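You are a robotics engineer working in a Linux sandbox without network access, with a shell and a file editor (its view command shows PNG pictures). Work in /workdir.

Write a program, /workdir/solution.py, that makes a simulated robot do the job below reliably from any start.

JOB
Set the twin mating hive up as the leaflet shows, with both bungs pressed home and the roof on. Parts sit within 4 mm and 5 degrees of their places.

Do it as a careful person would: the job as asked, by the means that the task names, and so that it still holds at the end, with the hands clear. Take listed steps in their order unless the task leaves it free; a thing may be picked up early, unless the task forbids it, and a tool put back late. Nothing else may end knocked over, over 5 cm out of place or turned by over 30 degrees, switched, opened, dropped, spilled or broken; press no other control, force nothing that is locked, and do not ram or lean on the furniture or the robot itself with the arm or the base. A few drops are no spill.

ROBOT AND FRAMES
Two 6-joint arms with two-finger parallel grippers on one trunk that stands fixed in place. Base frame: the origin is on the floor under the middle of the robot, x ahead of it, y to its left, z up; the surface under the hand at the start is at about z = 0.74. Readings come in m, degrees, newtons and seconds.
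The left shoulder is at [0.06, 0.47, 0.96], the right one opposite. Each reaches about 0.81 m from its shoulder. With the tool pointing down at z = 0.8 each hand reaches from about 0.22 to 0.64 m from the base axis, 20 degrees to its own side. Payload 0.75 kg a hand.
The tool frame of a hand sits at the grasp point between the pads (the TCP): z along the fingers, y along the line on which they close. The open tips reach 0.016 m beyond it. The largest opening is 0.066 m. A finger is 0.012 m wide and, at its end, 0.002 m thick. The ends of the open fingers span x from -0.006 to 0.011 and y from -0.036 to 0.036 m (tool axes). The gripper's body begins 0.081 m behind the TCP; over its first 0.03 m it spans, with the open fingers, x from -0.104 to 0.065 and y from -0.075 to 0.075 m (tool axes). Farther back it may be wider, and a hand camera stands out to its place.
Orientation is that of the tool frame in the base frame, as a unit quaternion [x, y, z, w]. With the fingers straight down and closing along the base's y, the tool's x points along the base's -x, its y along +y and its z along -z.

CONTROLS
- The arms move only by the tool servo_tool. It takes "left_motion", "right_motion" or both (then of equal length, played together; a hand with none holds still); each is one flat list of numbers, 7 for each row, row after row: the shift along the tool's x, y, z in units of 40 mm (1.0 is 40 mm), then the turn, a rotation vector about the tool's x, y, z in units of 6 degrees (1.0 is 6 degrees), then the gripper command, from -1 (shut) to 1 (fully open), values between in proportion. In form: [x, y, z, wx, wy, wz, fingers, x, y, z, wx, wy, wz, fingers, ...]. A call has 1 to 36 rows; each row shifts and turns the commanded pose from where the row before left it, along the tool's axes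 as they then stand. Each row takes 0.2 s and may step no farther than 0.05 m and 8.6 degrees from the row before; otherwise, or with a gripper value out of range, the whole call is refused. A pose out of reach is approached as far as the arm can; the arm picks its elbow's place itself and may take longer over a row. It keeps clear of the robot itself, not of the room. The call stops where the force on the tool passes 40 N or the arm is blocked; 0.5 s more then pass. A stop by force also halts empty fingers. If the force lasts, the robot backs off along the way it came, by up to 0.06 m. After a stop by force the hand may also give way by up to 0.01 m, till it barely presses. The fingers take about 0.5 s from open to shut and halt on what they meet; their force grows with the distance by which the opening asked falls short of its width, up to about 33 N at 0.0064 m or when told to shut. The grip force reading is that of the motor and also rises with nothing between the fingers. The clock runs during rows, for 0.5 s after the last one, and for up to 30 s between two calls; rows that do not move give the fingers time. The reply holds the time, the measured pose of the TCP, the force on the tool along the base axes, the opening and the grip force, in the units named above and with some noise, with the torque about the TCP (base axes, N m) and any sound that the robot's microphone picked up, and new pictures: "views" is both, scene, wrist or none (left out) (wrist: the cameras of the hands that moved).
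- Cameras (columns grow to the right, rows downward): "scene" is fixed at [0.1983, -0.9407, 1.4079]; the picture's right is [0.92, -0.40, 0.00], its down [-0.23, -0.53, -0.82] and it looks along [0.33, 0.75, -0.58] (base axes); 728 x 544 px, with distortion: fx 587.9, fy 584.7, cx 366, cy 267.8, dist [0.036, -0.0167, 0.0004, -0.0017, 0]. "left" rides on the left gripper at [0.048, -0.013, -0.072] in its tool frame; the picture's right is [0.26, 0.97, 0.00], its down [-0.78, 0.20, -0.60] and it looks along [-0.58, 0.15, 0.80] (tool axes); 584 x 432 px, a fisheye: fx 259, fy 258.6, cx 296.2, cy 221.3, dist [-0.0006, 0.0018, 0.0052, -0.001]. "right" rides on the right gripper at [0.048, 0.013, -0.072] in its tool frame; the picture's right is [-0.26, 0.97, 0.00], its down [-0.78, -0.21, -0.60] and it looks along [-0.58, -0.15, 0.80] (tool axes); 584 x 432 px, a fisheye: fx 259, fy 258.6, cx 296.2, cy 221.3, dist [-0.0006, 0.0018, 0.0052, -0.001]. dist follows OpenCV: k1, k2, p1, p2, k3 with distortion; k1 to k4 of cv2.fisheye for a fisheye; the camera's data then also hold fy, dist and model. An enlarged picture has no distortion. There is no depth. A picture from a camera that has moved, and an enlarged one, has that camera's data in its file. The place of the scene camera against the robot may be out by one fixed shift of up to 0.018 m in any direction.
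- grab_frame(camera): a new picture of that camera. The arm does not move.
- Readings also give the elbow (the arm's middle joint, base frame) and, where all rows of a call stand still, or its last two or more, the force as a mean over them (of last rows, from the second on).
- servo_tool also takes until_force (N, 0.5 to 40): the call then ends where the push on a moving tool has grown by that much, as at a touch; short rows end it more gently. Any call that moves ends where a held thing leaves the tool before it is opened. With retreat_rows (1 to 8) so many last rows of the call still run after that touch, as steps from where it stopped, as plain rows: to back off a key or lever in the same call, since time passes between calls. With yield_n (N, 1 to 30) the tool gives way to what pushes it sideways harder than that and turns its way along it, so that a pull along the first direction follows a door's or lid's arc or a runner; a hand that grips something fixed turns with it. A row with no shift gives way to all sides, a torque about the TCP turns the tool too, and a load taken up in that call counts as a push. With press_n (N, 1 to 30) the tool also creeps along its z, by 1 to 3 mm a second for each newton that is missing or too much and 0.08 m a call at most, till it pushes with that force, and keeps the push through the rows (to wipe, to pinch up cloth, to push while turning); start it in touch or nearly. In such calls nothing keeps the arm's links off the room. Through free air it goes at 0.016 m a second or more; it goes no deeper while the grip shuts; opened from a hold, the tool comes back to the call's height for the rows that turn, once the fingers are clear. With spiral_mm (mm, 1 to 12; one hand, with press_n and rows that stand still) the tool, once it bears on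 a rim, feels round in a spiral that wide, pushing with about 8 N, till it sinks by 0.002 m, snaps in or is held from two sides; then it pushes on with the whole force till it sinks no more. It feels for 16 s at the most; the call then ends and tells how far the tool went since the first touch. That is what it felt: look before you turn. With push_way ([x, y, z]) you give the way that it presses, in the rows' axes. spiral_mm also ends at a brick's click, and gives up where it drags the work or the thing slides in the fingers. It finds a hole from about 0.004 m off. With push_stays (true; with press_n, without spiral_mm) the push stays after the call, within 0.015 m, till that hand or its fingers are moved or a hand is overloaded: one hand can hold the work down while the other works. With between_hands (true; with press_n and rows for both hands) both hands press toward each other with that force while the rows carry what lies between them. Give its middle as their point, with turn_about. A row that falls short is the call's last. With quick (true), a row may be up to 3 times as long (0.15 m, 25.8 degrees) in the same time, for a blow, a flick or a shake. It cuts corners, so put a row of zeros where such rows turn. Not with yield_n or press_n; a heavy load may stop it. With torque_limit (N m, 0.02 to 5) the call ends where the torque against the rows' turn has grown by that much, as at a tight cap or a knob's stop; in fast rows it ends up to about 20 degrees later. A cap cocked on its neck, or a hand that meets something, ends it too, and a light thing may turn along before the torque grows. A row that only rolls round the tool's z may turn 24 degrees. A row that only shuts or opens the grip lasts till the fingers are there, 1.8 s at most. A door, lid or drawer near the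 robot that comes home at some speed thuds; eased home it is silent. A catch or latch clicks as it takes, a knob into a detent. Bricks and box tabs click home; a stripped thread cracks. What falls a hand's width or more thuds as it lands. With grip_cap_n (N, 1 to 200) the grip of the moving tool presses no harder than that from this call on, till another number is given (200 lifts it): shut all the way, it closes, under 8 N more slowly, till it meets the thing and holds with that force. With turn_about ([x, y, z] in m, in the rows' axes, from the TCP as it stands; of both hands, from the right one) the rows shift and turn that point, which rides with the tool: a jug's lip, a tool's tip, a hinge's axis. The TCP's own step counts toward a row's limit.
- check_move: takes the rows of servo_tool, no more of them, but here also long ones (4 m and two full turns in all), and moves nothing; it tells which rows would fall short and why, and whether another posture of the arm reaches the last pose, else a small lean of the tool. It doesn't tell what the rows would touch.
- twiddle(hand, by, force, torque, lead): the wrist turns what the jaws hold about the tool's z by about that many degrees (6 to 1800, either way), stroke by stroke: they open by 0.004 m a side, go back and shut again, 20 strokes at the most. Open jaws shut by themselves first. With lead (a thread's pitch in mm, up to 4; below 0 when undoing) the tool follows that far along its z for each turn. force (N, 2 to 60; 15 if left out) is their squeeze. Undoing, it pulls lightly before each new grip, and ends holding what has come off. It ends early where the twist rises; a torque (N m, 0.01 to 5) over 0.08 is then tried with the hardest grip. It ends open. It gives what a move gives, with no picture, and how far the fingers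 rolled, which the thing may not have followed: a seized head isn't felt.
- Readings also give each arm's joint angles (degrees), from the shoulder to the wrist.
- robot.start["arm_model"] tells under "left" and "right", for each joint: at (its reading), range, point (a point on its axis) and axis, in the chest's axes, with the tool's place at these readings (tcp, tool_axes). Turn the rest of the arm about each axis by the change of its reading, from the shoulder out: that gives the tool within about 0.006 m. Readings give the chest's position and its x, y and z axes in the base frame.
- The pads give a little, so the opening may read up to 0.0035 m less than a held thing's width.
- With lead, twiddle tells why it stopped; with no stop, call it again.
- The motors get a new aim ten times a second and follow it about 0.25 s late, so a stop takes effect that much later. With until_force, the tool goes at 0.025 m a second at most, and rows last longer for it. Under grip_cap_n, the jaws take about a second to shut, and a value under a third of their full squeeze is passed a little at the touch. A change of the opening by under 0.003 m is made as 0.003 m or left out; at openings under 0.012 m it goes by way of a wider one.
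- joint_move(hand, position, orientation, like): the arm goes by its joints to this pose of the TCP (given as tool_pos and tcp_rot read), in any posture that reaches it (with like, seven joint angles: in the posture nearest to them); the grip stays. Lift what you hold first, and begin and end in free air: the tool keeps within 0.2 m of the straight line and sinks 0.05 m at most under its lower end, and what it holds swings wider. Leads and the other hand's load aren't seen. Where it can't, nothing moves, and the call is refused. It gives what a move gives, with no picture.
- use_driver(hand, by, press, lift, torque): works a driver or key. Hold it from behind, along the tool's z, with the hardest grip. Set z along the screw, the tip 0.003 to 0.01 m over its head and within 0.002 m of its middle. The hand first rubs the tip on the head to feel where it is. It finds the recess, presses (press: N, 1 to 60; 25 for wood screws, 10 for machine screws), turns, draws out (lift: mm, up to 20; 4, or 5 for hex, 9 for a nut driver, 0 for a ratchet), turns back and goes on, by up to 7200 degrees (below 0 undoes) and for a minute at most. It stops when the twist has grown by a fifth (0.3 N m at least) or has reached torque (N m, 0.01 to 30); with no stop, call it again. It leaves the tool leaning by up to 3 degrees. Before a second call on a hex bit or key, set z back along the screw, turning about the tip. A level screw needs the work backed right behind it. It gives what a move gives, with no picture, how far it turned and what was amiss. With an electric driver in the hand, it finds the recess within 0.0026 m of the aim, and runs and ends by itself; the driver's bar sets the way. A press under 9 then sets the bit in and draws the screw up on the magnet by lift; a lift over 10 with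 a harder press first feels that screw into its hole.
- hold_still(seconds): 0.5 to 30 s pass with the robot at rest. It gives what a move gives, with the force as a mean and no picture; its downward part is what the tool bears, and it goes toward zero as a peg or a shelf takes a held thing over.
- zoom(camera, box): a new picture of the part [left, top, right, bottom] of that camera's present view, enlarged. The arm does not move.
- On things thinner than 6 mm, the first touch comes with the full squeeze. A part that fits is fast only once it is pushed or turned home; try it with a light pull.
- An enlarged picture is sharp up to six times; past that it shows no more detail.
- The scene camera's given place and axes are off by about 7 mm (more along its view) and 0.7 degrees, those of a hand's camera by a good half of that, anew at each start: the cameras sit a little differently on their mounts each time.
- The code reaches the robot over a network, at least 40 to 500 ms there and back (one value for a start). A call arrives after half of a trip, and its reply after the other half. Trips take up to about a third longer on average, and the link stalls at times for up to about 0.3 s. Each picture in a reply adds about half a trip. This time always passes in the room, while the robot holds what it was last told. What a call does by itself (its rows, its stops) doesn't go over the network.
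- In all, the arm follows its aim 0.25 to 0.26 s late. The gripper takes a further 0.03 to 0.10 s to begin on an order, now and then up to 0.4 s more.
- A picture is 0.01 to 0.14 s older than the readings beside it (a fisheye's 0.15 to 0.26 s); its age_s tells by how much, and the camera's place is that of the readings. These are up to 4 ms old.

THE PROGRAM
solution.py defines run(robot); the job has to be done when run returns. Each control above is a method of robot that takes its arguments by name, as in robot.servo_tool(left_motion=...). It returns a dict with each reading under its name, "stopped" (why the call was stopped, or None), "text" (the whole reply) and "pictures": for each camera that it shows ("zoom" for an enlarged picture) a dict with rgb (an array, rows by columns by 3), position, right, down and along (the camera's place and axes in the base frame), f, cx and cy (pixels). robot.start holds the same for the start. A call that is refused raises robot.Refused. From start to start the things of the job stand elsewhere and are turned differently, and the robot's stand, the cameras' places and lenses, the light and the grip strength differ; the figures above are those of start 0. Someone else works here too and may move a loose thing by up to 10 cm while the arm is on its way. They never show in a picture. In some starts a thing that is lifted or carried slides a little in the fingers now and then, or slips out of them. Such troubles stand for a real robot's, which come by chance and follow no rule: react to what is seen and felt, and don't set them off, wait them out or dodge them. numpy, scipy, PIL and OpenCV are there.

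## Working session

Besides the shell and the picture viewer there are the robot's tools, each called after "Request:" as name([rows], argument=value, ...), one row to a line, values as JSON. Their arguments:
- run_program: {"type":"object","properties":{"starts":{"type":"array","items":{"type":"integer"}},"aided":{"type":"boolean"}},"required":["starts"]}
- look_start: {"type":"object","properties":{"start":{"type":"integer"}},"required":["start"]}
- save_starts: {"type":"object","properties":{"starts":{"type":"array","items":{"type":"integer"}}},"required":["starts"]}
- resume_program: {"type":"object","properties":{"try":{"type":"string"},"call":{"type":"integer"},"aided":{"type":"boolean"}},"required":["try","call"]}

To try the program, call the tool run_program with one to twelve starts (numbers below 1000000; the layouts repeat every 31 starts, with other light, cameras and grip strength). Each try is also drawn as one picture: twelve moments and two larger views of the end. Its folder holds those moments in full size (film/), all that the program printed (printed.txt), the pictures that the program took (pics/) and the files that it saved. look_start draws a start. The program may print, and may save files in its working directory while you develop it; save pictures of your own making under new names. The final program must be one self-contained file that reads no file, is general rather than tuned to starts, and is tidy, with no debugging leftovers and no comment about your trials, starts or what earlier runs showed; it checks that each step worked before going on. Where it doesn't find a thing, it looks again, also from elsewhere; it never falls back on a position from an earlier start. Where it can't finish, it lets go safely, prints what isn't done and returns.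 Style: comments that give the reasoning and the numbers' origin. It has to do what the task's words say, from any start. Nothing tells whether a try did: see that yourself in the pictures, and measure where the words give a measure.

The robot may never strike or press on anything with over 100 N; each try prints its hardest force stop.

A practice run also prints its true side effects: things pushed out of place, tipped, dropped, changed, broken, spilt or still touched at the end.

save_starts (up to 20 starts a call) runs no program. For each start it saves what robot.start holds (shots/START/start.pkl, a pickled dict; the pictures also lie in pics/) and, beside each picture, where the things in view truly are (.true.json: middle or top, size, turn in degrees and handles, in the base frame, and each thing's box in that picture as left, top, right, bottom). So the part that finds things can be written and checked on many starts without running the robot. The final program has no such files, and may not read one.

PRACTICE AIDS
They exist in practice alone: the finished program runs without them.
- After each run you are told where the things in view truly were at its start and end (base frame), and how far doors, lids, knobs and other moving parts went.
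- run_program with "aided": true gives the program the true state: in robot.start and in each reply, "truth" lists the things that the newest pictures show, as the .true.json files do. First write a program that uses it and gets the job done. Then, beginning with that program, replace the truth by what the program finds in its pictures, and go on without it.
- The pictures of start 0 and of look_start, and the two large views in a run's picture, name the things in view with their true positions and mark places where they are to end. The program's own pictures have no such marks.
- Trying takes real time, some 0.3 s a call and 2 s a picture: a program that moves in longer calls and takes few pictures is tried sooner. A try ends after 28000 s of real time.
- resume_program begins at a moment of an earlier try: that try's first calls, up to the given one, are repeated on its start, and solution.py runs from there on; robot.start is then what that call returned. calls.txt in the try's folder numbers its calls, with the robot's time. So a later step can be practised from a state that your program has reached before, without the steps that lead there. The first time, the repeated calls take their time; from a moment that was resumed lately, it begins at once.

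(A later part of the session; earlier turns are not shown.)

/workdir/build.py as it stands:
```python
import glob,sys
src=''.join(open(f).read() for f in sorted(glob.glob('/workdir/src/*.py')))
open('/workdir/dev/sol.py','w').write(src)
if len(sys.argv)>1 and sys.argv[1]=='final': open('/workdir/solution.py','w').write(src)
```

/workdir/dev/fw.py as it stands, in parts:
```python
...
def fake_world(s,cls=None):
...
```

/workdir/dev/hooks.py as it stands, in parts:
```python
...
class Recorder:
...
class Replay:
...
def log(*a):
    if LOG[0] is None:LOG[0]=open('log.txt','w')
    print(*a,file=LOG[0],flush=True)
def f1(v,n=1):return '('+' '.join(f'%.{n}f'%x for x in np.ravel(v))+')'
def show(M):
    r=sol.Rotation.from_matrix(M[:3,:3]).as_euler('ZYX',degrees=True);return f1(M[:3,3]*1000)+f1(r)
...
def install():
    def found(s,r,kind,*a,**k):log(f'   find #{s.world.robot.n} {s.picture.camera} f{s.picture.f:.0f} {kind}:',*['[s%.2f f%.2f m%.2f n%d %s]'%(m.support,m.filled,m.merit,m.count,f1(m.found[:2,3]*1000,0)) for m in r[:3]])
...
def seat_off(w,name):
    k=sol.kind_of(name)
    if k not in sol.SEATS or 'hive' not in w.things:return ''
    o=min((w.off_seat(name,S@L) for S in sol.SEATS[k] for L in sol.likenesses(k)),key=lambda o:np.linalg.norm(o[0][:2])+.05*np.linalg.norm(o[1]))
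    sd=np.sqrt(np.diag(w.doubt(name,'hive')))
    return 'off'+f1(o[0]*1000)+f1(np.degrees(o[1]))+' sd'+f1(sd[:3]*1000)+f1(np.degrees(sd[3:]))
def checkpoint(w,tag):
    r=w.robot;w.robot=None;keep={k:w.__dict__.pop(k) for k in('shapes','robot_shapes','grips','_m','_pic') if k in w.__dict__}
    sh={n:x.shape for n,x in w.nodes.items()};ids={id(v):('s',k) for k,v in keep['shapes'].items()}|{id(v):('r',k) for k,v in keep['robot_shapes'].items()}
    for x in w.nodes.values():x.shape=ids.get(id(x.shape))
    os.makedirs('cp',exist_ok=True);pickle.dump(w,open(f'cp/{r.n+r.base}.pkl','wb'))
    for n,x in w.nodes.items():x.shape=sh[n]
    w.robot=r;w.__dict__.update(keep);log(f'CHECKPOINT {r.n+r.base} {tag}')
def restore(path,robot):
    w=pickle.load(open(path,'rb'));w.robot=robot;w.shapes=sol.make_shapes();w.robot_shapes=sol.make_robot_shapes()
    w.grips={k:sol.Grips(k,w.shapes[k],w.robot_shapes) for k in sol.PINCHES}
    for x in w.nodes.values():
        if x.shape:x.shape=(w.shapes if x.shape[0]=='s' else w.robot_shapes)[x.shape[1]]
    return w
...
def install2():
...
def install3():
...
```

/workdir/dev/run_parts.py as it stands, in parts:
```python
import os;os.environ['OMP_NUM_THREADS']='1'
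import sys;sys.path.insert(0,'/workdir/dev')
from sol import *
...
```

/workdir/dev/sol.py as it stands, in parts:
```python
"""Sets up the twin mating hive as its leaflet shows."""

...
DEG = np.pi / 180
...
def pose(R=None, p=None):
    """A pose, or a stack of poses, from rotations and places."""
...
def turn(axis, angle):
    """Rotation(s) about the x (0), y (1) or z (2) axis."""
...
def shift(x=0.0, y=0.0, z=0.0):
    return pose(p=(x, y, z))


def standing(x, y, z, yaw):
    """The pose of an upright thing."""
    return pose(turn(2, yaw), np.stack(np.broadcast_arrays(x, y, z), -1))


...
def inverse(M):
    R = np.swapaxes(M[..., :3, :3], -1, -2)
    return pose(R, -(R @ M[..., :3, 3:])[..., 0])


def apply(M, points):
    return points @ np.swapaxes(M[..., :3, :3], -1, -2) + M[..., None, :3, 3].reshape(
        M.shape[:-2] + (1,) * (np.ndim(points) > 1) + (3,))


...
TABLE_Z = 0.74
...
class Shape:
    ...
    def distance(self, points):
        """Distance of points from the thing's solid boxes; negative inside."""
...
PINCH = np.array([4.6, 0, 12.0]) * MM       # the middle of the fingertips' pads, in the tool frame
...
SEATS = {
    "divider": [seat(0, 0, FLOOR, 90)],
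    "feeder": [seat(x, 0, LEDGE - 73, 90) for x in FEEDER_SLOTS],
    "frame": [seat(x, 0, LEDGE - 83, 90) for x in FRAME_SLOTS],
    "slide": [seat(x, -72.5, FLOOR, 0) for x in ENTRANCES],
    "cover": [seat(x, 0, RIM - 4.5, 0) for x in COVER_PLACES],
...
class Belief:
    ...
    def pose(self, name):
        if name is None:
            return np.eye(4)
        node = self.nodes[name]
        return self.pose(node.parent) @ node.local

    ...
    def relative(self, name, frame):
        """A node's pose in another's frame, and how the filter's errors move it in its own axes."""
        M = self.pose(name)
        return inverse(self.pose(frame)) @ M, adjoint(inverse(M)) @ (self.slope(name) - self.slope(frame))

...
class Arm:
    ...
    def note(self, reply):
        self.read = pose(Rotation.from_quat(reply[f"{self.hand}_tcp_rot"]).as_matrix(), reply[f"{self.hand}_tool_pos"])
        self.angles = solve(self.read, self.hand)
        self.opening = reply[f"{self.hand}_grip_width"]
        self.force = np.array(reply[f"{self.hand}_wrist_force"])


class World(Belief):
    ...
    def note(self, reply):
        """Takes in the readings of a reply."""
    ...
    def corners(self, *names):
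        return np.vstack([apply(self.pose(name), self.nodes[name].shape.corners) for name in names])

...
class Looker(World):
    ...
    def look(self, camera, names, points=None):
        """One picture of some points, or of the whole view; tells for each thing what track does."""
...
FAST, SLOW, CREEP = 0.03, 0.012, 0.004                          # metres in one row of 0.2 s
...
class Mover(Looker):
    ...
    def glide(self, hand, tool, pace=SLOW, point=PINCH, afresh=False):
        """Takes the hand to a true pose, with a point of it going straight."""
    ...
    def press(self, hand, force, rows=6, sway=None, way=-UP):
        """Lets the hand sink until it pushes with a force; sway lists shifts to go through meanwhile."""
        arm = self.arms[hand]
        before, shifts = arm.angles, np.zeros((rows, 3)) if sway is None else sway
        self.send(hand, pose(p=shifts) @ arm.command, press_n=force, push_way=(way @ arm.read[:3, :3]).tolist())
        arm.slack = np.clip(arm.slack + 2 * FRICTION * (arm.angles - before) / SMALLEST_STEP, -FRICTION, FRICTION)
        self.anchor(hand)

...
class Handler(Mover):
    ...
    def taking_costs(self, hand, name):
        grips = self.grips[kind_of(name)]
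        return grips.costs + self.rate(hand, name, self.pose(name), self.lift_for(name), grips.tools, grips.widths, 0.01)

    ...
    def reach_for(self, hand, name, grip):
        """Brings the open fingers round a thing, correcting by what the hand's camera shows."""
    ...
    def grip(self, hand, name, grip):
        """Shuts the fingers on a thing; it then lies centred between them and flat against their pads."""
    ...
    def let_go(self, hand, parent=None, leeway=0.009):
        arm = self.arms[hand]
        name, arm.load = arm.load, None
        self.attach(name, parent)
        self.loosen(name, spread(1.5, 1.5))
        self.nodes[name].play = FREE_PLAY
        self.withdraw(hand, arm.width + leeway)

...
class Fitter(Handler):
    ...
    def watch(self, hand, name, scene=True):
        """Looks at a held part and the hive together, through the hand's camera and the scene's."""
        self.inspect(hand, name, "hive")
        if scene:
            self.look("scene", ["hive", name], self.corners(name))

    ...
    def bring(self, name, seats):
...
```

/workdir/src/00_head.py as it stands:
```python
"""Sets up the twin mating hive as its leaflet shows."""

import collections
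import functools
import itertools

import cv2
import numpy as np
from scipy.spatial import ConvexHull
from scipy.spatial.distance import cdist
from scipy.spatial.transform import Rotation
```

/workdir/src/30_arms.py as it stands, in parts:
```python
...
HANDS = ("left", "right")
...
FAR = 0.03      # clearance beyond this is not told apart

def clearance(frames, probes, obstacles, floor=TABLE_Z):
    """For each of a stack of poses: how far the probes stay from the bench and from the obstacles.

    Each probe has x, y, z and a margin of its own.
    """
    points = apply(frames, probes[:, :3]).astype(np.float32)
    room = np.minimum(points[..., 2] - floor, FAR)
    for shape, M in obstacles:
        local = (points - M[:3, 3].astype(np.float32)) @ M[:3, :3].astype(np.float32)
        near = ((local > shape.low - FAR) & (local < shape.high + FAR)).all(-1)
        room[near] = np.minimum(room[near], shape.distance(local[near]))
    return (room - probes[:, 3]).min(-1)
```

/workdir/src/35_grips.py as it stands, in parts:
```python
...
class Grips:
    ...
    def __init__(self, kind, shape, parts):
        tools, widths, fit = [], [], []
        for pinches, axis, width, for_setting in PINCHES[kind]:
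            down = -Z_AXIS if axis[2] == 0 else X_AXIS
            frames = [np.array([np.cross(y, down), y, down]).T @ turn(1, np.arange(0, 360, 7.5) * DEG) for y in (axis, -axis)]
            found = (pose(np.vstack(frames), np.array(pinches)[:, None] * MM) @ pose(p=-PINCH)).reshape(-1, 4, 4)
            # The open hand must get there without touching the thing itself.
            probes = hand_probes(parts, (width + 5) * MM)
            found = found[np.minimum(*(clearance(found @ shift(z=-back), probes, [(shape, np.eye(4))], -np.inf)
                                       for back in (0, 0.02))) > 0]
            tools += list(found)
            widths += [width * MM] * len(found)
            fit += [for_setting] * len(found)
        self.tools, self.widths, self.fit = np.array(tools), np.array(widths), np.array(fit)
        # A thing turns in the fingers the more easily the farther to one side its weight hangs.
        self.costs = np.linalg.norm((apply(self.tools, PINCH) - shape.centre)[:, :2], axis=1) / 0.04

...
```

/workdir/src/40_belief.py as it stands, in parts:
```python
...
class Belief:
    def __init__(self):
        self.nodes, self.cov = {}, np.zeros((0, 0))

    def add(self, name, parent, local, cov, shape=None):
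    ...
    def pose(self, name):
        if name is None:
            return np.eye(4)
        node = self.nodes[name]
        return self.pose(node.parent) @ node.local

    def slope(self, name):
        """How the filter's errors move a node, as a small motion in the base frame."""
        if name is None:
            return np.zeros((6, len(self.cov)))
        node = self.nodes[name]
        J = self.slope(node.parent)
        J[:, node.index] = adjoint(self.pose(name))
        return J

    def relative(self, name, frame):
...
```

View /workdir/v/a.png

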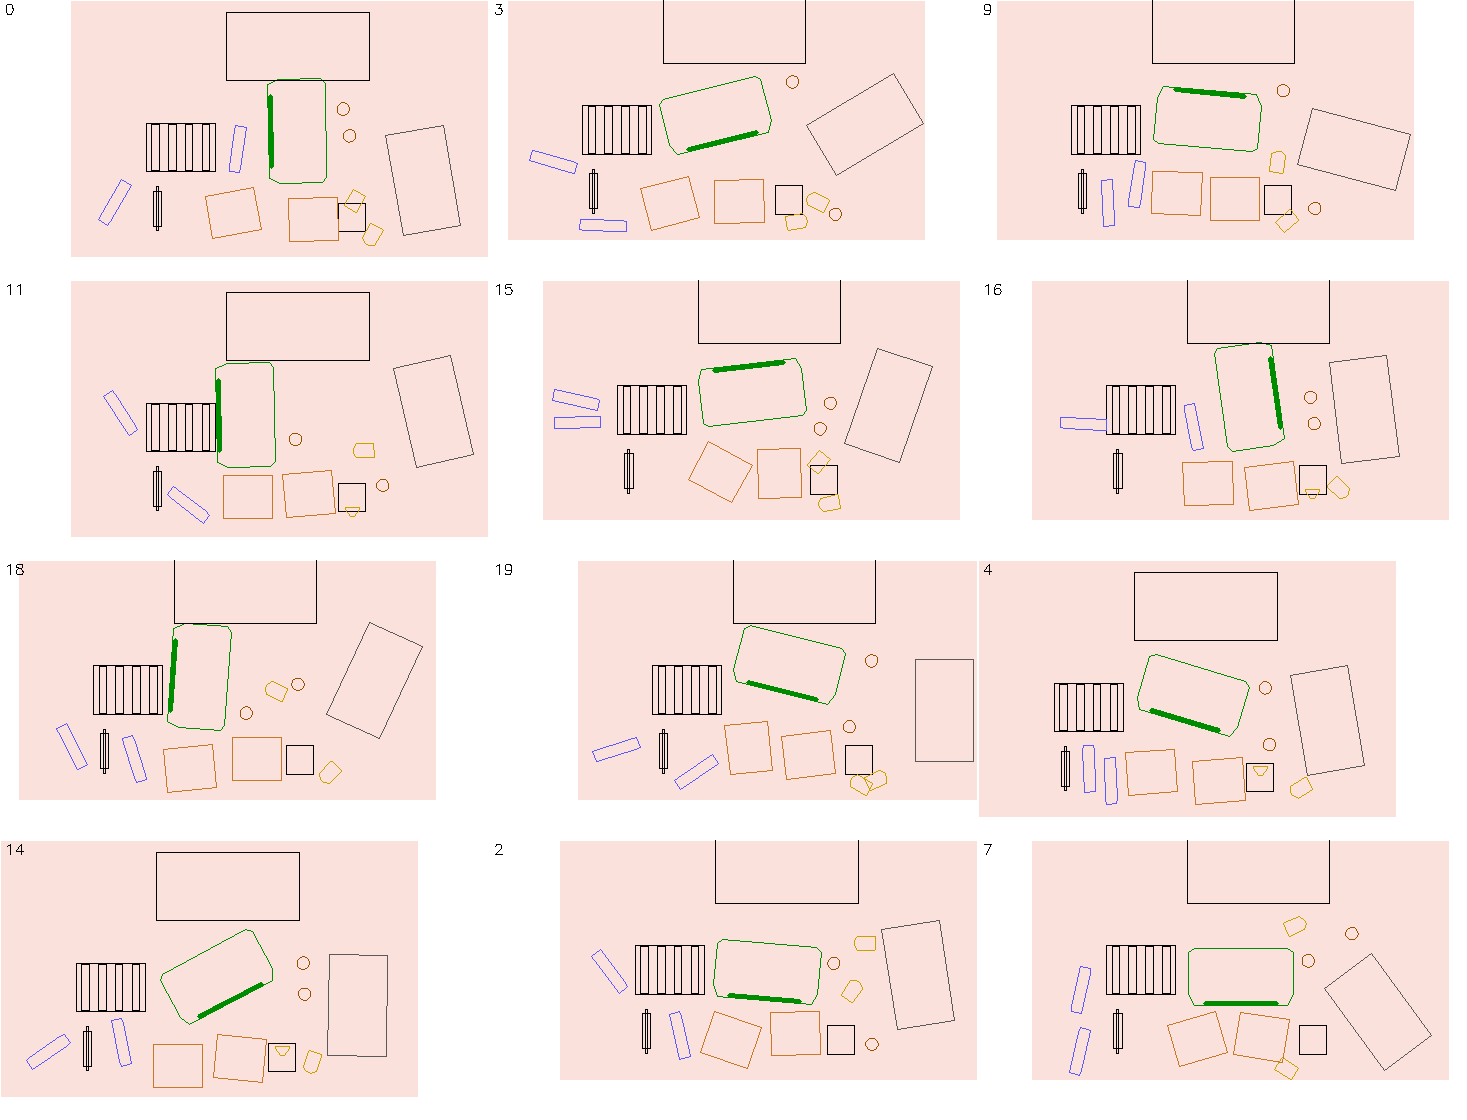

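```bash
cd /workdir && cat > solution.py <<'E'
import os;os.environ['OMP_NUM_THREADS']='1'
import sys;sys.path.insert(0,'/workdir/dev')
from sol import *
from hooks import *
def run(robot):
    install();install2();install3();Recorder.base=32;main(Recorder(robot))
def tr(w):
    t=[t for t in w.robot.truth if t['name']=='twin mating hive']
    return [(f1(np.array(x['centre'])*1000,0),x['yaw'],x['tilt']) for x in t]
def main(robot):
    w=restore('/workdir/runs/018_start13/cp/32.pkl',robot)
    g=w.grips['hive'];h='left'
    c=w.taking_costs(h,'hive');P=apply(g.tools,PINCH)
    c=c+np.where((abs(P[:,0])<.03)&(P[:,1]<0),0,np.inf)
    k=np.argmin(c);log(c[k])
    w.reach_for(h,'hive',k);w.grip(h,'hive',k)
    def rep(tag):
        r=robot.hold_still(seconds=1.0);w.note(r)
        w.look(h,['hive']);w.look('scene',['hive'],w.corners('hive'))
        log(tag,tr(w),'bel',show(w.pose('hive')),'hand',show(w.pose(h)),'F',r['left_wrist_force'],r['left_wrist_torque'],'w',r['left_grip_width'],r['left_gripper_force'])
    rep('gripped')
    T0=w.pose(h);M=w.pose('hive')
    for a in (-6,-12,-18,0):
        w.glide(h,M@standing(0,0,0,a*DEG)@inverse(M)@T0,SLOW);rep(f'turn {a}')
    for z in (.01,.025,.05):
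        w.glide(h,shift(z=z)@T0,SLOW);rep(f'lift {z}')
    w.glide(h,shift(z=.045)@T0,SLOW);rep('down a bit')
    w.glide(h,shift(z=.0)@T0,SLOW);rep('down')
    w.let_go(h)
E
```

```text
(no output)
```

Request:
resume_program(try="runs/018_start13", call=32, aided=true)

```text
start 13: the program crashed; ended at 145 s after 39 calls; force stops 0; side effects: mh body is still touched; picture: runs/019_start13/film.png
truly, at the start (base frame, m): twin mating hive middle [0.516, 0.002, 0.797], turned -89.0 degrees; divider middle [0.355, 0.352, 0.8], turned 0.0 degrees; mini frame middle [0.53, 0.357, 0.799], turned 0.0 degrees; mini frame middle [0.53, 0.309, 0.799], turned 0.0 degrees; mini frame middle [0.53, 0.261, 0.799], turned 0.0 degrees; mini frame middle [0.53, 0.213, 0.799], turned 0.0 degrees; mini feeder middle [0.335, 0.255, 0.78], turned -117.0 degrees; queen guard slide middle [0.271, -0.253, 0.752], turned -151.0 degrees; inner cover middle [0.339, 0.099, 0.752], turned 4.0 degrees; mini feeder middle [0.574, 0.434, 0.78], turned 30.0 degrees; queen guard slide middle [0.435, -0.2, 0.744], turned 82.0 degrees; inner cover middle [0.341, -0.083, 0.752], turned -12.0 degrees; mating hive roof middle [0.529, -0.409, 0.775], turned 40.0 degrees; cork bung middle [0.647, -0.21, 0.749], turned -137.0 degrees; cork bung middle [0.582, -0.197, 0.749], turned -154.0 degrees
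truly, at the end (base frame, m): twin mating hive middle [0.511, 0.01, 0.808], turned -88.0 degrees; divider middle [0.355, 0.352, 0.8], turned 0.0 degrees; mini frame middle [0.53, 0.357, 0.799], turned 0.0 degrees; mini frame middle [0.53, 0.309, 0.799], turned 0.0 degrees; mini frame middle [0.53, 0.261, 0.799], turned 0.0 degrees; mini frame middle [0.53, 0.213, 0.799], turned 0.0 degrees; mini feeder middle [0.335, 0.255, 0.78], turned -117.0 degrees; queen guard slide middle [0.271, -0.253, 0.752], turned -151.0 degrees; inner cover middle [0.339, 0.099, 0.752], turned 4.0 degrees; mini feeder middle [0.574, 0.434, 0.78], turned 30.0 degrees; queen guard slide middle [0.435, -0.2, 0.744], turned 82.0 degrees; inner cover middle [0.341, -0.083, 0.752], turned -12.0 degrees; mating hive roof middle [0.529, -0.409, 0.775], turned 40.0 degrees; cork bung middle [0.647, -0.21, 0.749], turned -137.0 degrees; cork bung middle [0.582, -0.197, 0.749], turned -154.0 degrees; leaflet middle [0.811, 0.094, 0.873], turned -98.0 degrees
Traceback (most recent call last):
  File "solution.py", line 6, in run
    install();install2();install3();Recorder.base=32;main(Recorder(robot))
                                                     ~~~~^^^^^^^^^^^^^^^^^
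  File "solution.py", line 27, in main
    w.glide(h,shift(z=.045)@T0,SLOW);rep('down a bit')
    ~~~~~~~^^^^^^^^^^^^^^^^^^^^^^^^^
  File "/workdir/dev/hooks.py", line 84, in g
    r=f(s,*a,**k)
  File "/workdir/dev/sol.py", line 1396, in glide
    self.play(hand, path, pace, afresh)
    ~~~~~~~~~^^^^^^^^^^^^^^^^^^^^^^^^^^
  File "/workdir/dev/sol.py", line 1372, in play
    self.send(hand, forward(np.array(commands), hand))
    ~~~~~~~~~^^^^^^^^^^^^^^^^^^^^^^^^^^^^^^^^^^^^^^^^^
  File "/workdir/dev/sol.py", line 1348, in send
    raise Trouble(f"the {hand} arm stopped: {reply['stopped'] or reply[short[0]]}")
sol.Trouble: the left arm stopped: stopped in row 5 (left hand): the arm was blocked; the commanded pose is now the measured one
```

```bash
cd /workdir && cut -c1-230 runs/019_start13/log.txt | grep -v "track.*finger"
```

```text
1.858003816927871
REACH left hive pinch(-20 -66 92) tilt38 err(-4 7 1) yaw-0 tilt0/0
  travel #2 left miss(-2.1 4.8 -11.0) 1.5 q(-34 36 82 -45 49 -100) F(-4 2 2) w38.1
   track #3 left hive True s0.73/0.92 n450 s0.74/0.93 n450 d (0.7 0.9 1.3) (-0.1 0.1 0.1)
    glide #4 miss(1.0 -0.9 0.7) 0.3 F(-5 4 1)
   track #5 left hive True s0.77/1.15 n450 s0.76/1.13 n450 d (-0.3 0.1 0.3) (-0.0 0.0 0.1)
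    glide #6 miss(0.9 -0.7 -0.4) 0.3 F(-2 3 2)
 GRIP #7 hive q(-37 42 76 -46 45 -101) F(-6 5 1) w11.7
   track #9 left hive True s0.73/0.89 n450 s0.73/0.88 n450 d (0.1 0.0 0.4) (0.0 0.1 -0.1)
   track #10 scene hive True s0.85/1.66 n450 s0.84/1.66 n450 d (0.1 -0.5 0.2) (-0.1 -0.1 0.1)
gripped [('(516 2 797)', -89.0, 0)] bel (522.5 8.2 740.4)(-89.0 -0.0 -0.2) hand (456.3 37.4 838.5)(-88.8 -37.6 179.7) F [-4.5, 4.1, 0.8] [0.06, -0.18, 0.1] w 0.0117 33.1
    glide #11 miss(-0.2 1.0 -0.1) 1.4 F(-6 4 0)
   track #13 left hive True s0.42/-0.52 n450 s0.73/0.88 n450 d (-1.9 1.4 0.5) (0.6 0.2 1.4)
   track #14 scene hive True s0.83/1.61 n450 s0.82/1.61 n450 d (-0.2 -0.3 0.4) (0.0 -0.0 0.0)
turn -6 [('(517 7 797)', -93.0, 0)] bel (523.4 12.4 740.4)(-92.6 -0.0 -0.3) hand (459.6 45.7 838.5)(-93.4 -37.8 179.0) F [-5.6, 4.1, 0.0] [-0.17, -0.25, 0.41] w 0.0117 32.6
    glide #15 miss(1.3 2.8 0.7) 1.3 F(-5 4 0)
   track #17 left hive True s0.71/0.69 n450 s0.71/0.73 n450 d (-0.0 0.0 -0.1) (-0.1 -0.1 0.2)
   track #18 scene hive True s0.84/1.61 n450 s0.84/1.61 n450 d (0.4 -0.2 -0.1) (-0.1 -0.3 0.3)
turn -12 [('(519 10 797)', -98.0, 0)] bel (525.3 14.1 740.9)(-97.9 0.0 -0.2) hand (464.8 53.1 839.0)(-99.1 -37.6 179.2) F [-4.5, 3.8, 0.9] [-0.11, -0.11, 0.58] w 0.0119 32.9
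    glide #19 miss(2.0 -0.5 0.4) 0.6 F(-7 4 2)
   track #21 left hive True s0.72/0.66 n450 s0.72/0.73 n450 d (0.0 0.0 -0.2) (0.0 0.0 0.1)
   track #22 scene hive True s0.83/1.55 n450 s0.83/1.55 n450 d (-0.5 -0.4 -0.0) (-0.0 -0.0 0.3)
turn -18 [('(520 7 797)', -105.0, 0)] bel (525.8 10.2 740.6)(-104.8 -0.1 -0.2) hand (470.6 56.5 838.9)(-106.0 -37.8 179.1) F [-5.7, 4.4, 1.0] [-0.02, -0.1, 0.55] w 0.0119 33.5
    glide #23 miss(-1.5 -0.4 0.2) 4.3 F(6 -2 0)
   track #25 left hive True s0.21/-1.35 n450 s0.74/0.98 n450 d (5.6 -2.9 -1.4) (-1.0 -0.4 -4.6)
   track #26 scene hive True s0.80/1.44 n450 s0.81/1.54 n450 d (0.1 -2.4 -1.4) (-0.8 0.0 -0.1)
turn 0 [('(512 -5 797)', -96.0, 0)] bel (519.9 0.4 741.2)(-95.3 -0.0 1.3) hand (453.6 37.0 838.1)(-93.9 -37.3 -177.6) F [5.6, -2.5, -2.1] [-0.03, 0.25, -0.44] w 0.0122 33.0
    glide #27 miss(-7.3 -1.3 -10.1) 1.7 F(1 -2 -7)
   track #29 left hive True s0.51/-0.18 n450 s0.71/0.90 n450 d (-1.5 0.8 0.7) (0.6 0.1 1.4)
   track #30 scene hive True s0.83/1.57 n450 s0.84/1.59 n450 d (0.6 1.8 1.8) (0.2 -0.6 0.2)
lift 0.01 [('(510 -1 798)', -92.0, 0)] bel (515.4 4.1 741.1)(-91.3 0.1 -0.6) hand (450.8 35.8 840.1)(-89.5 -37.1 179.4) F [0.4, -1.4, -6.3] [0.01, -0.03, -0.21] w 0.0119 32.9
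    glide #31 miss(-4.2 2.3 -15.1) 3.5 F(1 -2 -11)
   track #33 left hive True s0.72/0.69 n450 s0.77/1.03 n450 d (0.3 -1.7 -1.2) (-1.2 -1.1 1.1)
   track #34 scene hive True s0.84/1.52 n450 s0.84/1.54 n450 d (-0.6 0.3 0.7) (0.2 0.4 -0.1)
lift 0.025 [('(512 7 804)', -88.0, 4)] bel (513.5 13.2 746.7)(-87.3 0.2 -4.2) hand (453.5 40.2 850.0)(-84.8 -36.0 176.3) F [2.7, -1.6, -11.7] [0.02, 0.39, -0.04] w 0.0117 32.8
    glide #35 miss(-1.5 5.8 -34.3) 3.6 F(13 -10 -18)
   track #37 left hive True s0.73/0.77 n450 s0.78/0.95 n450 d (-0.0 -0.1 -0.2) (-0.1 -0.0 0.2)
   track #38 scene hive True s0.80/1.46 n450 s0.81/1.52 n450 d (-0.7 -0.6 -0.3) (-0.2 0.3 0.1)
lift 0.05 [('(513 10 808)', -88.0, 5)] bel (514.1 15.8 751.8)(-88.3 1.0 -4.3) hand (454.7 42.6 855.6)(-86.0 -35.2 176.4) F [14.6, -9.6, -19.2] [0.23, 0.42, 0.04] w 0.0119 32.6
```

```bash
cd /workdir
cat > solution.py <<'E'
import os;os.environ['OMP_NUM_THREADS']='1'
import sys;sys.path.insert(0,'/workdir/dev')
from sol import *
from hooks import *
def run(robot):
    install();install2();install3();Recorder.base=32;main(Recorder(robot))
def tr(w,n):
    return [(f1(np.array(x['centre'])*1000,0),x['yaw'],x['tilt'],x['foot_top_z']) for x in w.robot.truth if n in x['name']]
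def main(robot):
    w=restore('/workdir/runs/018_start13/cp/32.pkl',robot)
    seats=list(SEATS['cover'])
    for name in ('cover 1','cover 2'):
        S=w.bring(name,seats);seats=[X for X in seats if np.linalg.norm(X[:3,3]-S[:3,3])>.001]
        log('DONE',name,seat_off(w,name),tr(w,'cover'),tr(w,'twin'))
    checkpoint(w,'covers')
    name=min(('bung 1','bung 2'),key=lambda n:w.pose(n)[0,3])
    cover=min(('cover 1','cover 2'),key=lambda n:w.pose(n)[1,3])
    S=w.relative(cover,'hive')[0];S=standing(S[0,3],S[1,3],.1145,0)
    def let_go(hand,parent=None):
        checkpoint(w,'bung placed')
        for f in (8,16,28):
            w.press(hand,f,8);log(robot.last['text'][-300:] if 'sound' in robot.last['text'] else '');w.watch(hand,name);log(f,tr(w,'bung'),tr(w,'cover'))
        w.glide(hand,w.pose(hand),afresh=True)
        Fitter.let_go(w,hand,parent)
    w.let_go=let_go
    pickle_dump=pickle.dump
    import hooks;cp=hooks.checkpoint
    globals()['checkpoint']=lambda *a:None
    w.bring(name,[S]);del w.let_go;globals()['checkpoint']=cp
    log('DONE',name,seat_off(w,name),tr(w,'bung'))
    checkpoint(w,'bung')
    w.bring('roof',SEATS['roof']);log('DONE',seat_off(w,'roof'),tr(w,'hive'))
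E
```

```text
(no output)
```

Request:
resume_program(try="runs/018_start13", call=32, aided=true)

```text
start 13: the program crashed; ended at 202 s after 56 calls; force stops 0; side effects: none; picture: runs/020_start13/film.png
truly, at the start (base frame, m): twin mating hive middle [0.516, 0.002, 0.797], turned -89.0 degrees; divider middle [0.355, 0.352, 0.8], turned 0.0 degrees; mini frame middle [0.53, 0.357, 0.799], turned 0.0 degrees; mini frame middle [0.53, 0.309, 0.799], turned 0.0 degrees; mini frame middle [0.53, 0.261, 0.799], turned 0.0 degrees; mini frame middle [0.53, 0.213, 0.799], turned 0.0 degrees; mini feeder middle [0.335, 0.255, 0.78], turned -117.0 degrees; queen guard slide middle [0.271, -0.253, 0.752], turned -151.0 degrees; inner cover middle [0.339, 0.099, 0.752], turned 4.0 degrees; mini feeder middle [0.574, 0.434, 0.78], turned 30.0 degrees; queen guard slide middle [0.435, -0.2, 0.744], turned 82.0 degrees; inner cover middle [0.341, -0.083, 0.752], turned -12.0 degrees; mating hive roof middle [0.529, -0.409, 0.775], turned 40.0 degrees; cork bung middle [0.647, -0.21, 0.749], turned -137.0 degrees; cork bung middle [0.582, -0.197, 0.749], turned -154.0 degrees
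truly, at the end (base frame, m): twin mating hive middle [0.516, 0.002, 0.797], turned -90.0 degrees; divider middle [0.355, 0.352, 0.8], turned 0.0 degrees; mini frame middle [0.53, 0.357, 0.799], turned 0.0 degrees; mini frame middle [0.53, 0.309, 0.799], turned 0.0 degrees; mini frame middle [0.53, 0.261, 0.799], turned 0.0 degrees; mini frame middle [0.53, 0.213, 0.799], turned 0.0 degrees; mini feeder middle [0.335, 0.255, 0.78], turned -117.0 degrees; inner cover middle [0.527, 0.064, 0.862], turned -89.0 degrees; mini feeder middle [0.574, 0.434, 0.78], turned 30.0 degrees; queen guard slide middle [0.435, -0.2, 0.744], turned 82.0 degrees; inner cover middle [0.527, -0.06, 0.862], turned 90.0 degrees; mating hive roof middle [0.529, -0.409, 0.775], turned 40.0 degrees; cork bung middle [0.647, -0.21, 0.749], turned -137.0 degrees; cork bung middle [0.582, -0.197, 0.749], turned -154.0 degrees; leaflet middle [0.811, 0.094, 0.873], turned -98.0 degrees; comb section middle [0.319, 1.022, 0.794], turned -89.0 degrees
Traceback (most recent call last):
  File "solution.py", line 6, in run
    install();install2();install3();Recorder.base=32;main(Recorder(robot))
                                                     ~~~~^^^^^^^^^^^^^^^^^
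  File "solution.py", line 29, in main
    w.bring(name,[S]);del w.let_go;globals()['checkpoint']=cp
    ~~~~~~~^^^^^^^^^^
  File "/workdir/dev/sol.py", line 1794, in bring
    raise Trouble(f"no way to bring the {name}")
sol.Trouble: no way to bring the bung 2
```

```bash
cd /workdir && cut -c1-260 runs/020_start13/log.txt | grep -v "^   track\|glide"
```

```text
REACH left cover 1 pinch(-46 0 18) tilt22 err(-5 6 0) yaw0 tilt0/0
  travel #2 left miss(-3.0 5.8 -7.8) 1.3 q(-62 47 69 6 87 22) F(-2 6 2) w38.1
 GRIP #11 cover 1 q(-61 49 74 6 80 21) F(-4 5 2) w11.1
  travel #15 left miss(-1.7 -1.0 -3.5) 0.5 q(-42 38 65 14 63 131) F(-5 5 -2) w11.1
  watch #16 cover 1 off(-0.9 -2.4 30.0)(-0.7 0.4 -0.1) sd(0.4 0.4 0.5)(0.3 0.2 0.1)
  watch #21 cover 1 off(0.7 -0.3 11.9)(0.1 -0.2 -0.1) sd(0.2 0.2 0.3)(0.1 0.1 0.1)
    press(3,) swayFalse
      #23 moved(0.7 -1.5 -1.3) F(-2 1 6) off(0.5 1.4 0.2)(0.3 0.2 -0.0) sd(0.4 0.
  watch #25 cover 1 off(0.4 1.3 0.0)(0.1 0.2 -0.0) sd(0.2 0.2 0.2)(0.1 0.1 0.1)
 LETGO #25 q(-42 40 68 16 58 129) F(-2 1 6) w11.1
 CHECK #30 cover 1 ([True, True], [np.float64(2.027352793413646), np.float64(2.001115121494894)]) off(0.4 1.2 0.1)(0.1 0.0 -0.0) sd(0.2 0.2 0.2)(0.1 0.1 0.1)
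DONE cover 1 off(0.4 1.2 0.1)(0.1 0.0 -0.0) sd(0.2 0.2 0.2)(0.1 0.1 0.1) [('(527 64 862)', -89.0, 0, [0.85, 0.874]), ('(341 -83 752)', -12.0, 0, [0.74, 0.763])] [('(516 2 797)', -90.0, 0, [0.74, 0.855])]
  travel #32 left miss(-6.9 -3.7 1.7) 1.0 q(46 -20 110 -4 61 0) F(2 2 1) w21.1
REACH right cover 2 pinch(46 0 18) tilt15 err(-4 4 -0) yaw-0 tilt0/0
  travel #35 right miss(-3.0 -6.4 -12.8) 2.0 q(62 47 68 -7 82 -15) F(-1 -1 1) w38.1
 GRIP #40 cover 2 q(62 48 74 -7 73 -15) F(-0 -2 4) w11.1
  travel #43 right miss(-0.6 -1.1 -5.2) 0.5 q(42 44 53 -13 72 -137) F(1 0 0) w11.1
  watch #44 cover 2 off(1.7 -0.3 28.8)(-0.4 -0.1 0.0) sd(0.4 0.6 1.1)(0.4 0.3 0.2)
  watch #47 cover 2 off(-1.0 -0.6 15.2)(-0.3 -0.6 0.4) sd(0.2 0.3 0.6)(0.2 0.3 0.1)
    press(3,) swayFalse
      #49 moved(0.9 0.4 -0.4) F(-2 -0 2) off(-0.1 0.4 0.2)(0.0 0.0 -0.1) sd(0.5 0
  watch #51 cover 2 off(-0.0 0.2 0.2)(-0.1 -0.0 -0.2) sd(0.2 0.3 0.5)(0.2 0.2 0.1)
 LETGO #51 q(42 45 57 -13 67 -136) F(-2 -0 2) w11.1
 CHECK #56 cover 2 ([True, True], [np.float64(1.8671620575412322), np.float64(1.893774160308908)]) off(0.1 -0.1 -0.2)(0.5 -0.3 -0.4) sd(0.2 0.3 0.4)(0.2 0.2 0.1)
DONE cover 2 off(0.1 -0.1 -0.2)(0.5 -0.3 -0.4) sd(0.2 0.3 0.4)(0.2 0.2 0.1) [('(527 64 862)', -89.0, 0, [0.85, 0.874]), ('(527 -60 862)', 90.0, 0, [0.85, 0.874])] [('(516 2 797)', -90.0, 0, [0.74, 0.855])]
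CHECKPOINT 88 covers
```

```bash
cd /workdir && ls runs | tail -3 && ls runs/020_start13/cp && cat > dev/t15.py <<'E'
from fw import *
for s in range(20):
    w=fake_world(s);S=w.pose('slide stand')
    for t in w.robot.truth:
        if 'slide' in t['name']:
            c=np.array(t['centre']);print(s,f1((c-S[:3,3])*1000,0),t['yaw'],t['tilt'],end='   |   ')
    print()
E
cd dev && OMP_NUM_THREADS=1 python t15.py
```

```text
018_start13
019_start13
020_start13
88.pkl
0 (-51 -57 4) -120.0 64   |   0 (45 -6 18) 58.0 102   |   
1 (189 39 4) -12.0 64   |   1 (241 -10 4) 144.0 64   |   
2 (141 -32 4) 55.0 64   |   2 (277 -67 4) -180.0 64   |   
3 (-62 -23 4) 11.0 64   |   3 (-5 -81 4) 152.0 64   |   
4 (-31 -115 4) -148.0 64   |   4 (19 0 35) -90.0 3   |   
5 (-39 -84 4) -170.0 64   |   5 (326 88 4) -23.0 64   |   
6 (-2 -8 20) -33.0 89   |   6 (100 26 4) -36.0 64   |   
7 (-82 75 12) 147.0 90   |   7 (326 49 4) 22.0 64   |   
8 (116 -50 4) 53.0 64   |   8 (303 82 4) 12.0 64   |   
9 (-60 -28 12) -139.0 90   |   9 (109 0 4) 81.0 64   |   
10 (-89 -18 4) 171.0 64   |   10 (-63 -93 4) -162.0 64   |   
11 (-41 0 35) -90.0 3   |   11 (134 -33 4) -177.0 64   |   
12 (-41 0 35) -90.0 3   |   12 (90 13 4) 58.0 64   |   
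13 (-59 -48 12) -151.0 90   |   13 (105 5 4) 82.0 64   |   
14 (-15 -85 4) -109.0 64   |   14 (19 0 35) -90.0 3   |   
15 (-67 -16 4) -168.0 64   |   15 (49 15 17) 50.0 100   |   
16 (-41 0 35) -90.0 3   |   16 (-25 -76 4) -44.0 64   |   
17 (-10 -33 12) -87.0 62   |   17 (99 12 4) -21.0 64   |   
18 (197 69 4) 155.0 64   |   18 (-39 -85 4) -133.0 64   |   
19 (-70 -5 7) 150.0 69   |   19 (-56 -51 4) 24.0 64   |   
```

```bash
cd /workdir && cp -r src dev/src_ctx3_start && python - <<'E'
import re
def sub(path,a,b,count=1):
    s=open(path).read();assert a in s,(path,a);open(path,'w').write(s.replace(a,b,count))
sub('src/00_head.py','import collections\n','import collections\nimport contextlib\n')
sub('src/00_head.py','from scipy.spatial import ConvexHull\n','from scipy.sparse import csr_matrix\nfrom scipy.sparse.csgraph import dijkstra\nfrom scipy.spatial import ConvexHull\n')

s=open('src/30_arms.py').read()
s=s[:s.index('def clearance(')]+'''def clearances(frames, probes, obstacles):
    """For the bench and each obstacle, and for each of a stack of poses: how far the probes stay off.

    Each probe has x, y, z and a margin of its own.
    """
    points = apply(frames, probes[:, :3]).astype(np.float32)
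    rooms = [(np.minimum(points[..., 2] - TABLE_Z, FAR) - probes[:, 3]).min(-1)]
    for shape, M in obstacles:
        local = (points - M[:3, 3].astype(np.float32)) @ M[:3, :3].astype(np.float32)
        near = ((local > shape.low - FAR) & (local < shape.high + FAR)).all(-1)
        room = np.full(near.shape, FAR, np.float32)
        room[near] = np.minimum(shape.distance(local[near]), FAR)
        rooms.append((room - probes[:, 3]).min(-1))
    return np.array(rooms)


def clearance(frames, probes, obstacles):
    return clearances(frames, probes, obstacles).min(0)


# Seen from above, a thing is told by how far it reaches in each of these directions.
COMPASS = turn(2, np.arange(144) * np.pi / 72)[:, :, 0].astype(np.float32)


def footprint(points):
    return (points.astype(np.float32) @ COMPASS.T).max(-2)


def ground_gap(a, b):
    """The gap between two footprints; negative where they overlap."""
    return -(a + np.roll(b, len(COMPASS) // 2, -1)).min(-1)
'''
open('src/30_arms.py','w').write(s)
sub('src/35_grips.py','''            found = found[np.minimum(*(clearance(found @ shift(z=-back), probes, [(shape, np.eye(4))], -np.inf)
                                       for back in (0, 0.02))) > 0]''','''            found = found[np.minimum(*(clearances(found @ shift(z=-back), probes, [(shape, np.eye(4))])[1]
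                                       for back in (0, 0.02))) > 0]''')
sub('src/40_belief.py','''        self.nodes, self.cov = {}, np.zeros((0, 0))
''','''        self.nodes, self.cov, self.imagined = {}, np.zeros((0, 0)), {}
''')
sub('src/40_belief.py','''        node = self.nodes[name]
        return self.pose(node.parent) @ node.local
''','''        node = self.nodes[name]
        return self.imagined[name] if name in self.imagined else self.pose(node.parent) @ node.local

    @contextlib.contextmanager
    def imagining(self, poses):
        """For planning: some nodes lie elsewhere for a while."""
        before, self.imagined = self.imagined, self.imagined | poses
        try:
            yield
        finally:
            self.imagined = before
''')
E
python build.py && cat > dev/t16.py <<'E'
from fw import *
w=fake_world(13)
for k,g in w.grips.items():
    print(k,len(g.tools),g.fit.sum(),'pass',np.isfinite(g.passing_costs).any(1).mean().round(2) if k!='hive' else '')
w.imagined={}
for h in HANDS:
  for n in ('bung 1','bung 2'):print(h,n,w.pose(n)[:2,3],w.taking_costs(h,n).min())
E
cd dev && OMP_NUM_THREADS=1 python t16.py
```

```text
divider 708 284 pass 1.0
feeder 984 522 pass 1.0
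frame 1070 484 pass 1.0
slide 636 52 pass 0.96
cover 368 368 pass 0.95
bung 288 288 pass 0.72
roof 80 80 pass 0.15
hive 292 292 pass 
left bung 1 [ 0.65 -0.21] inf
left bung 2 [ 0.58 -0.2 ] inf
right bung 1 [ 0.65 -0.21] 1.444339272597555
right bung 2 [ 0.58 -0.2 ] 4.590816723386917
```

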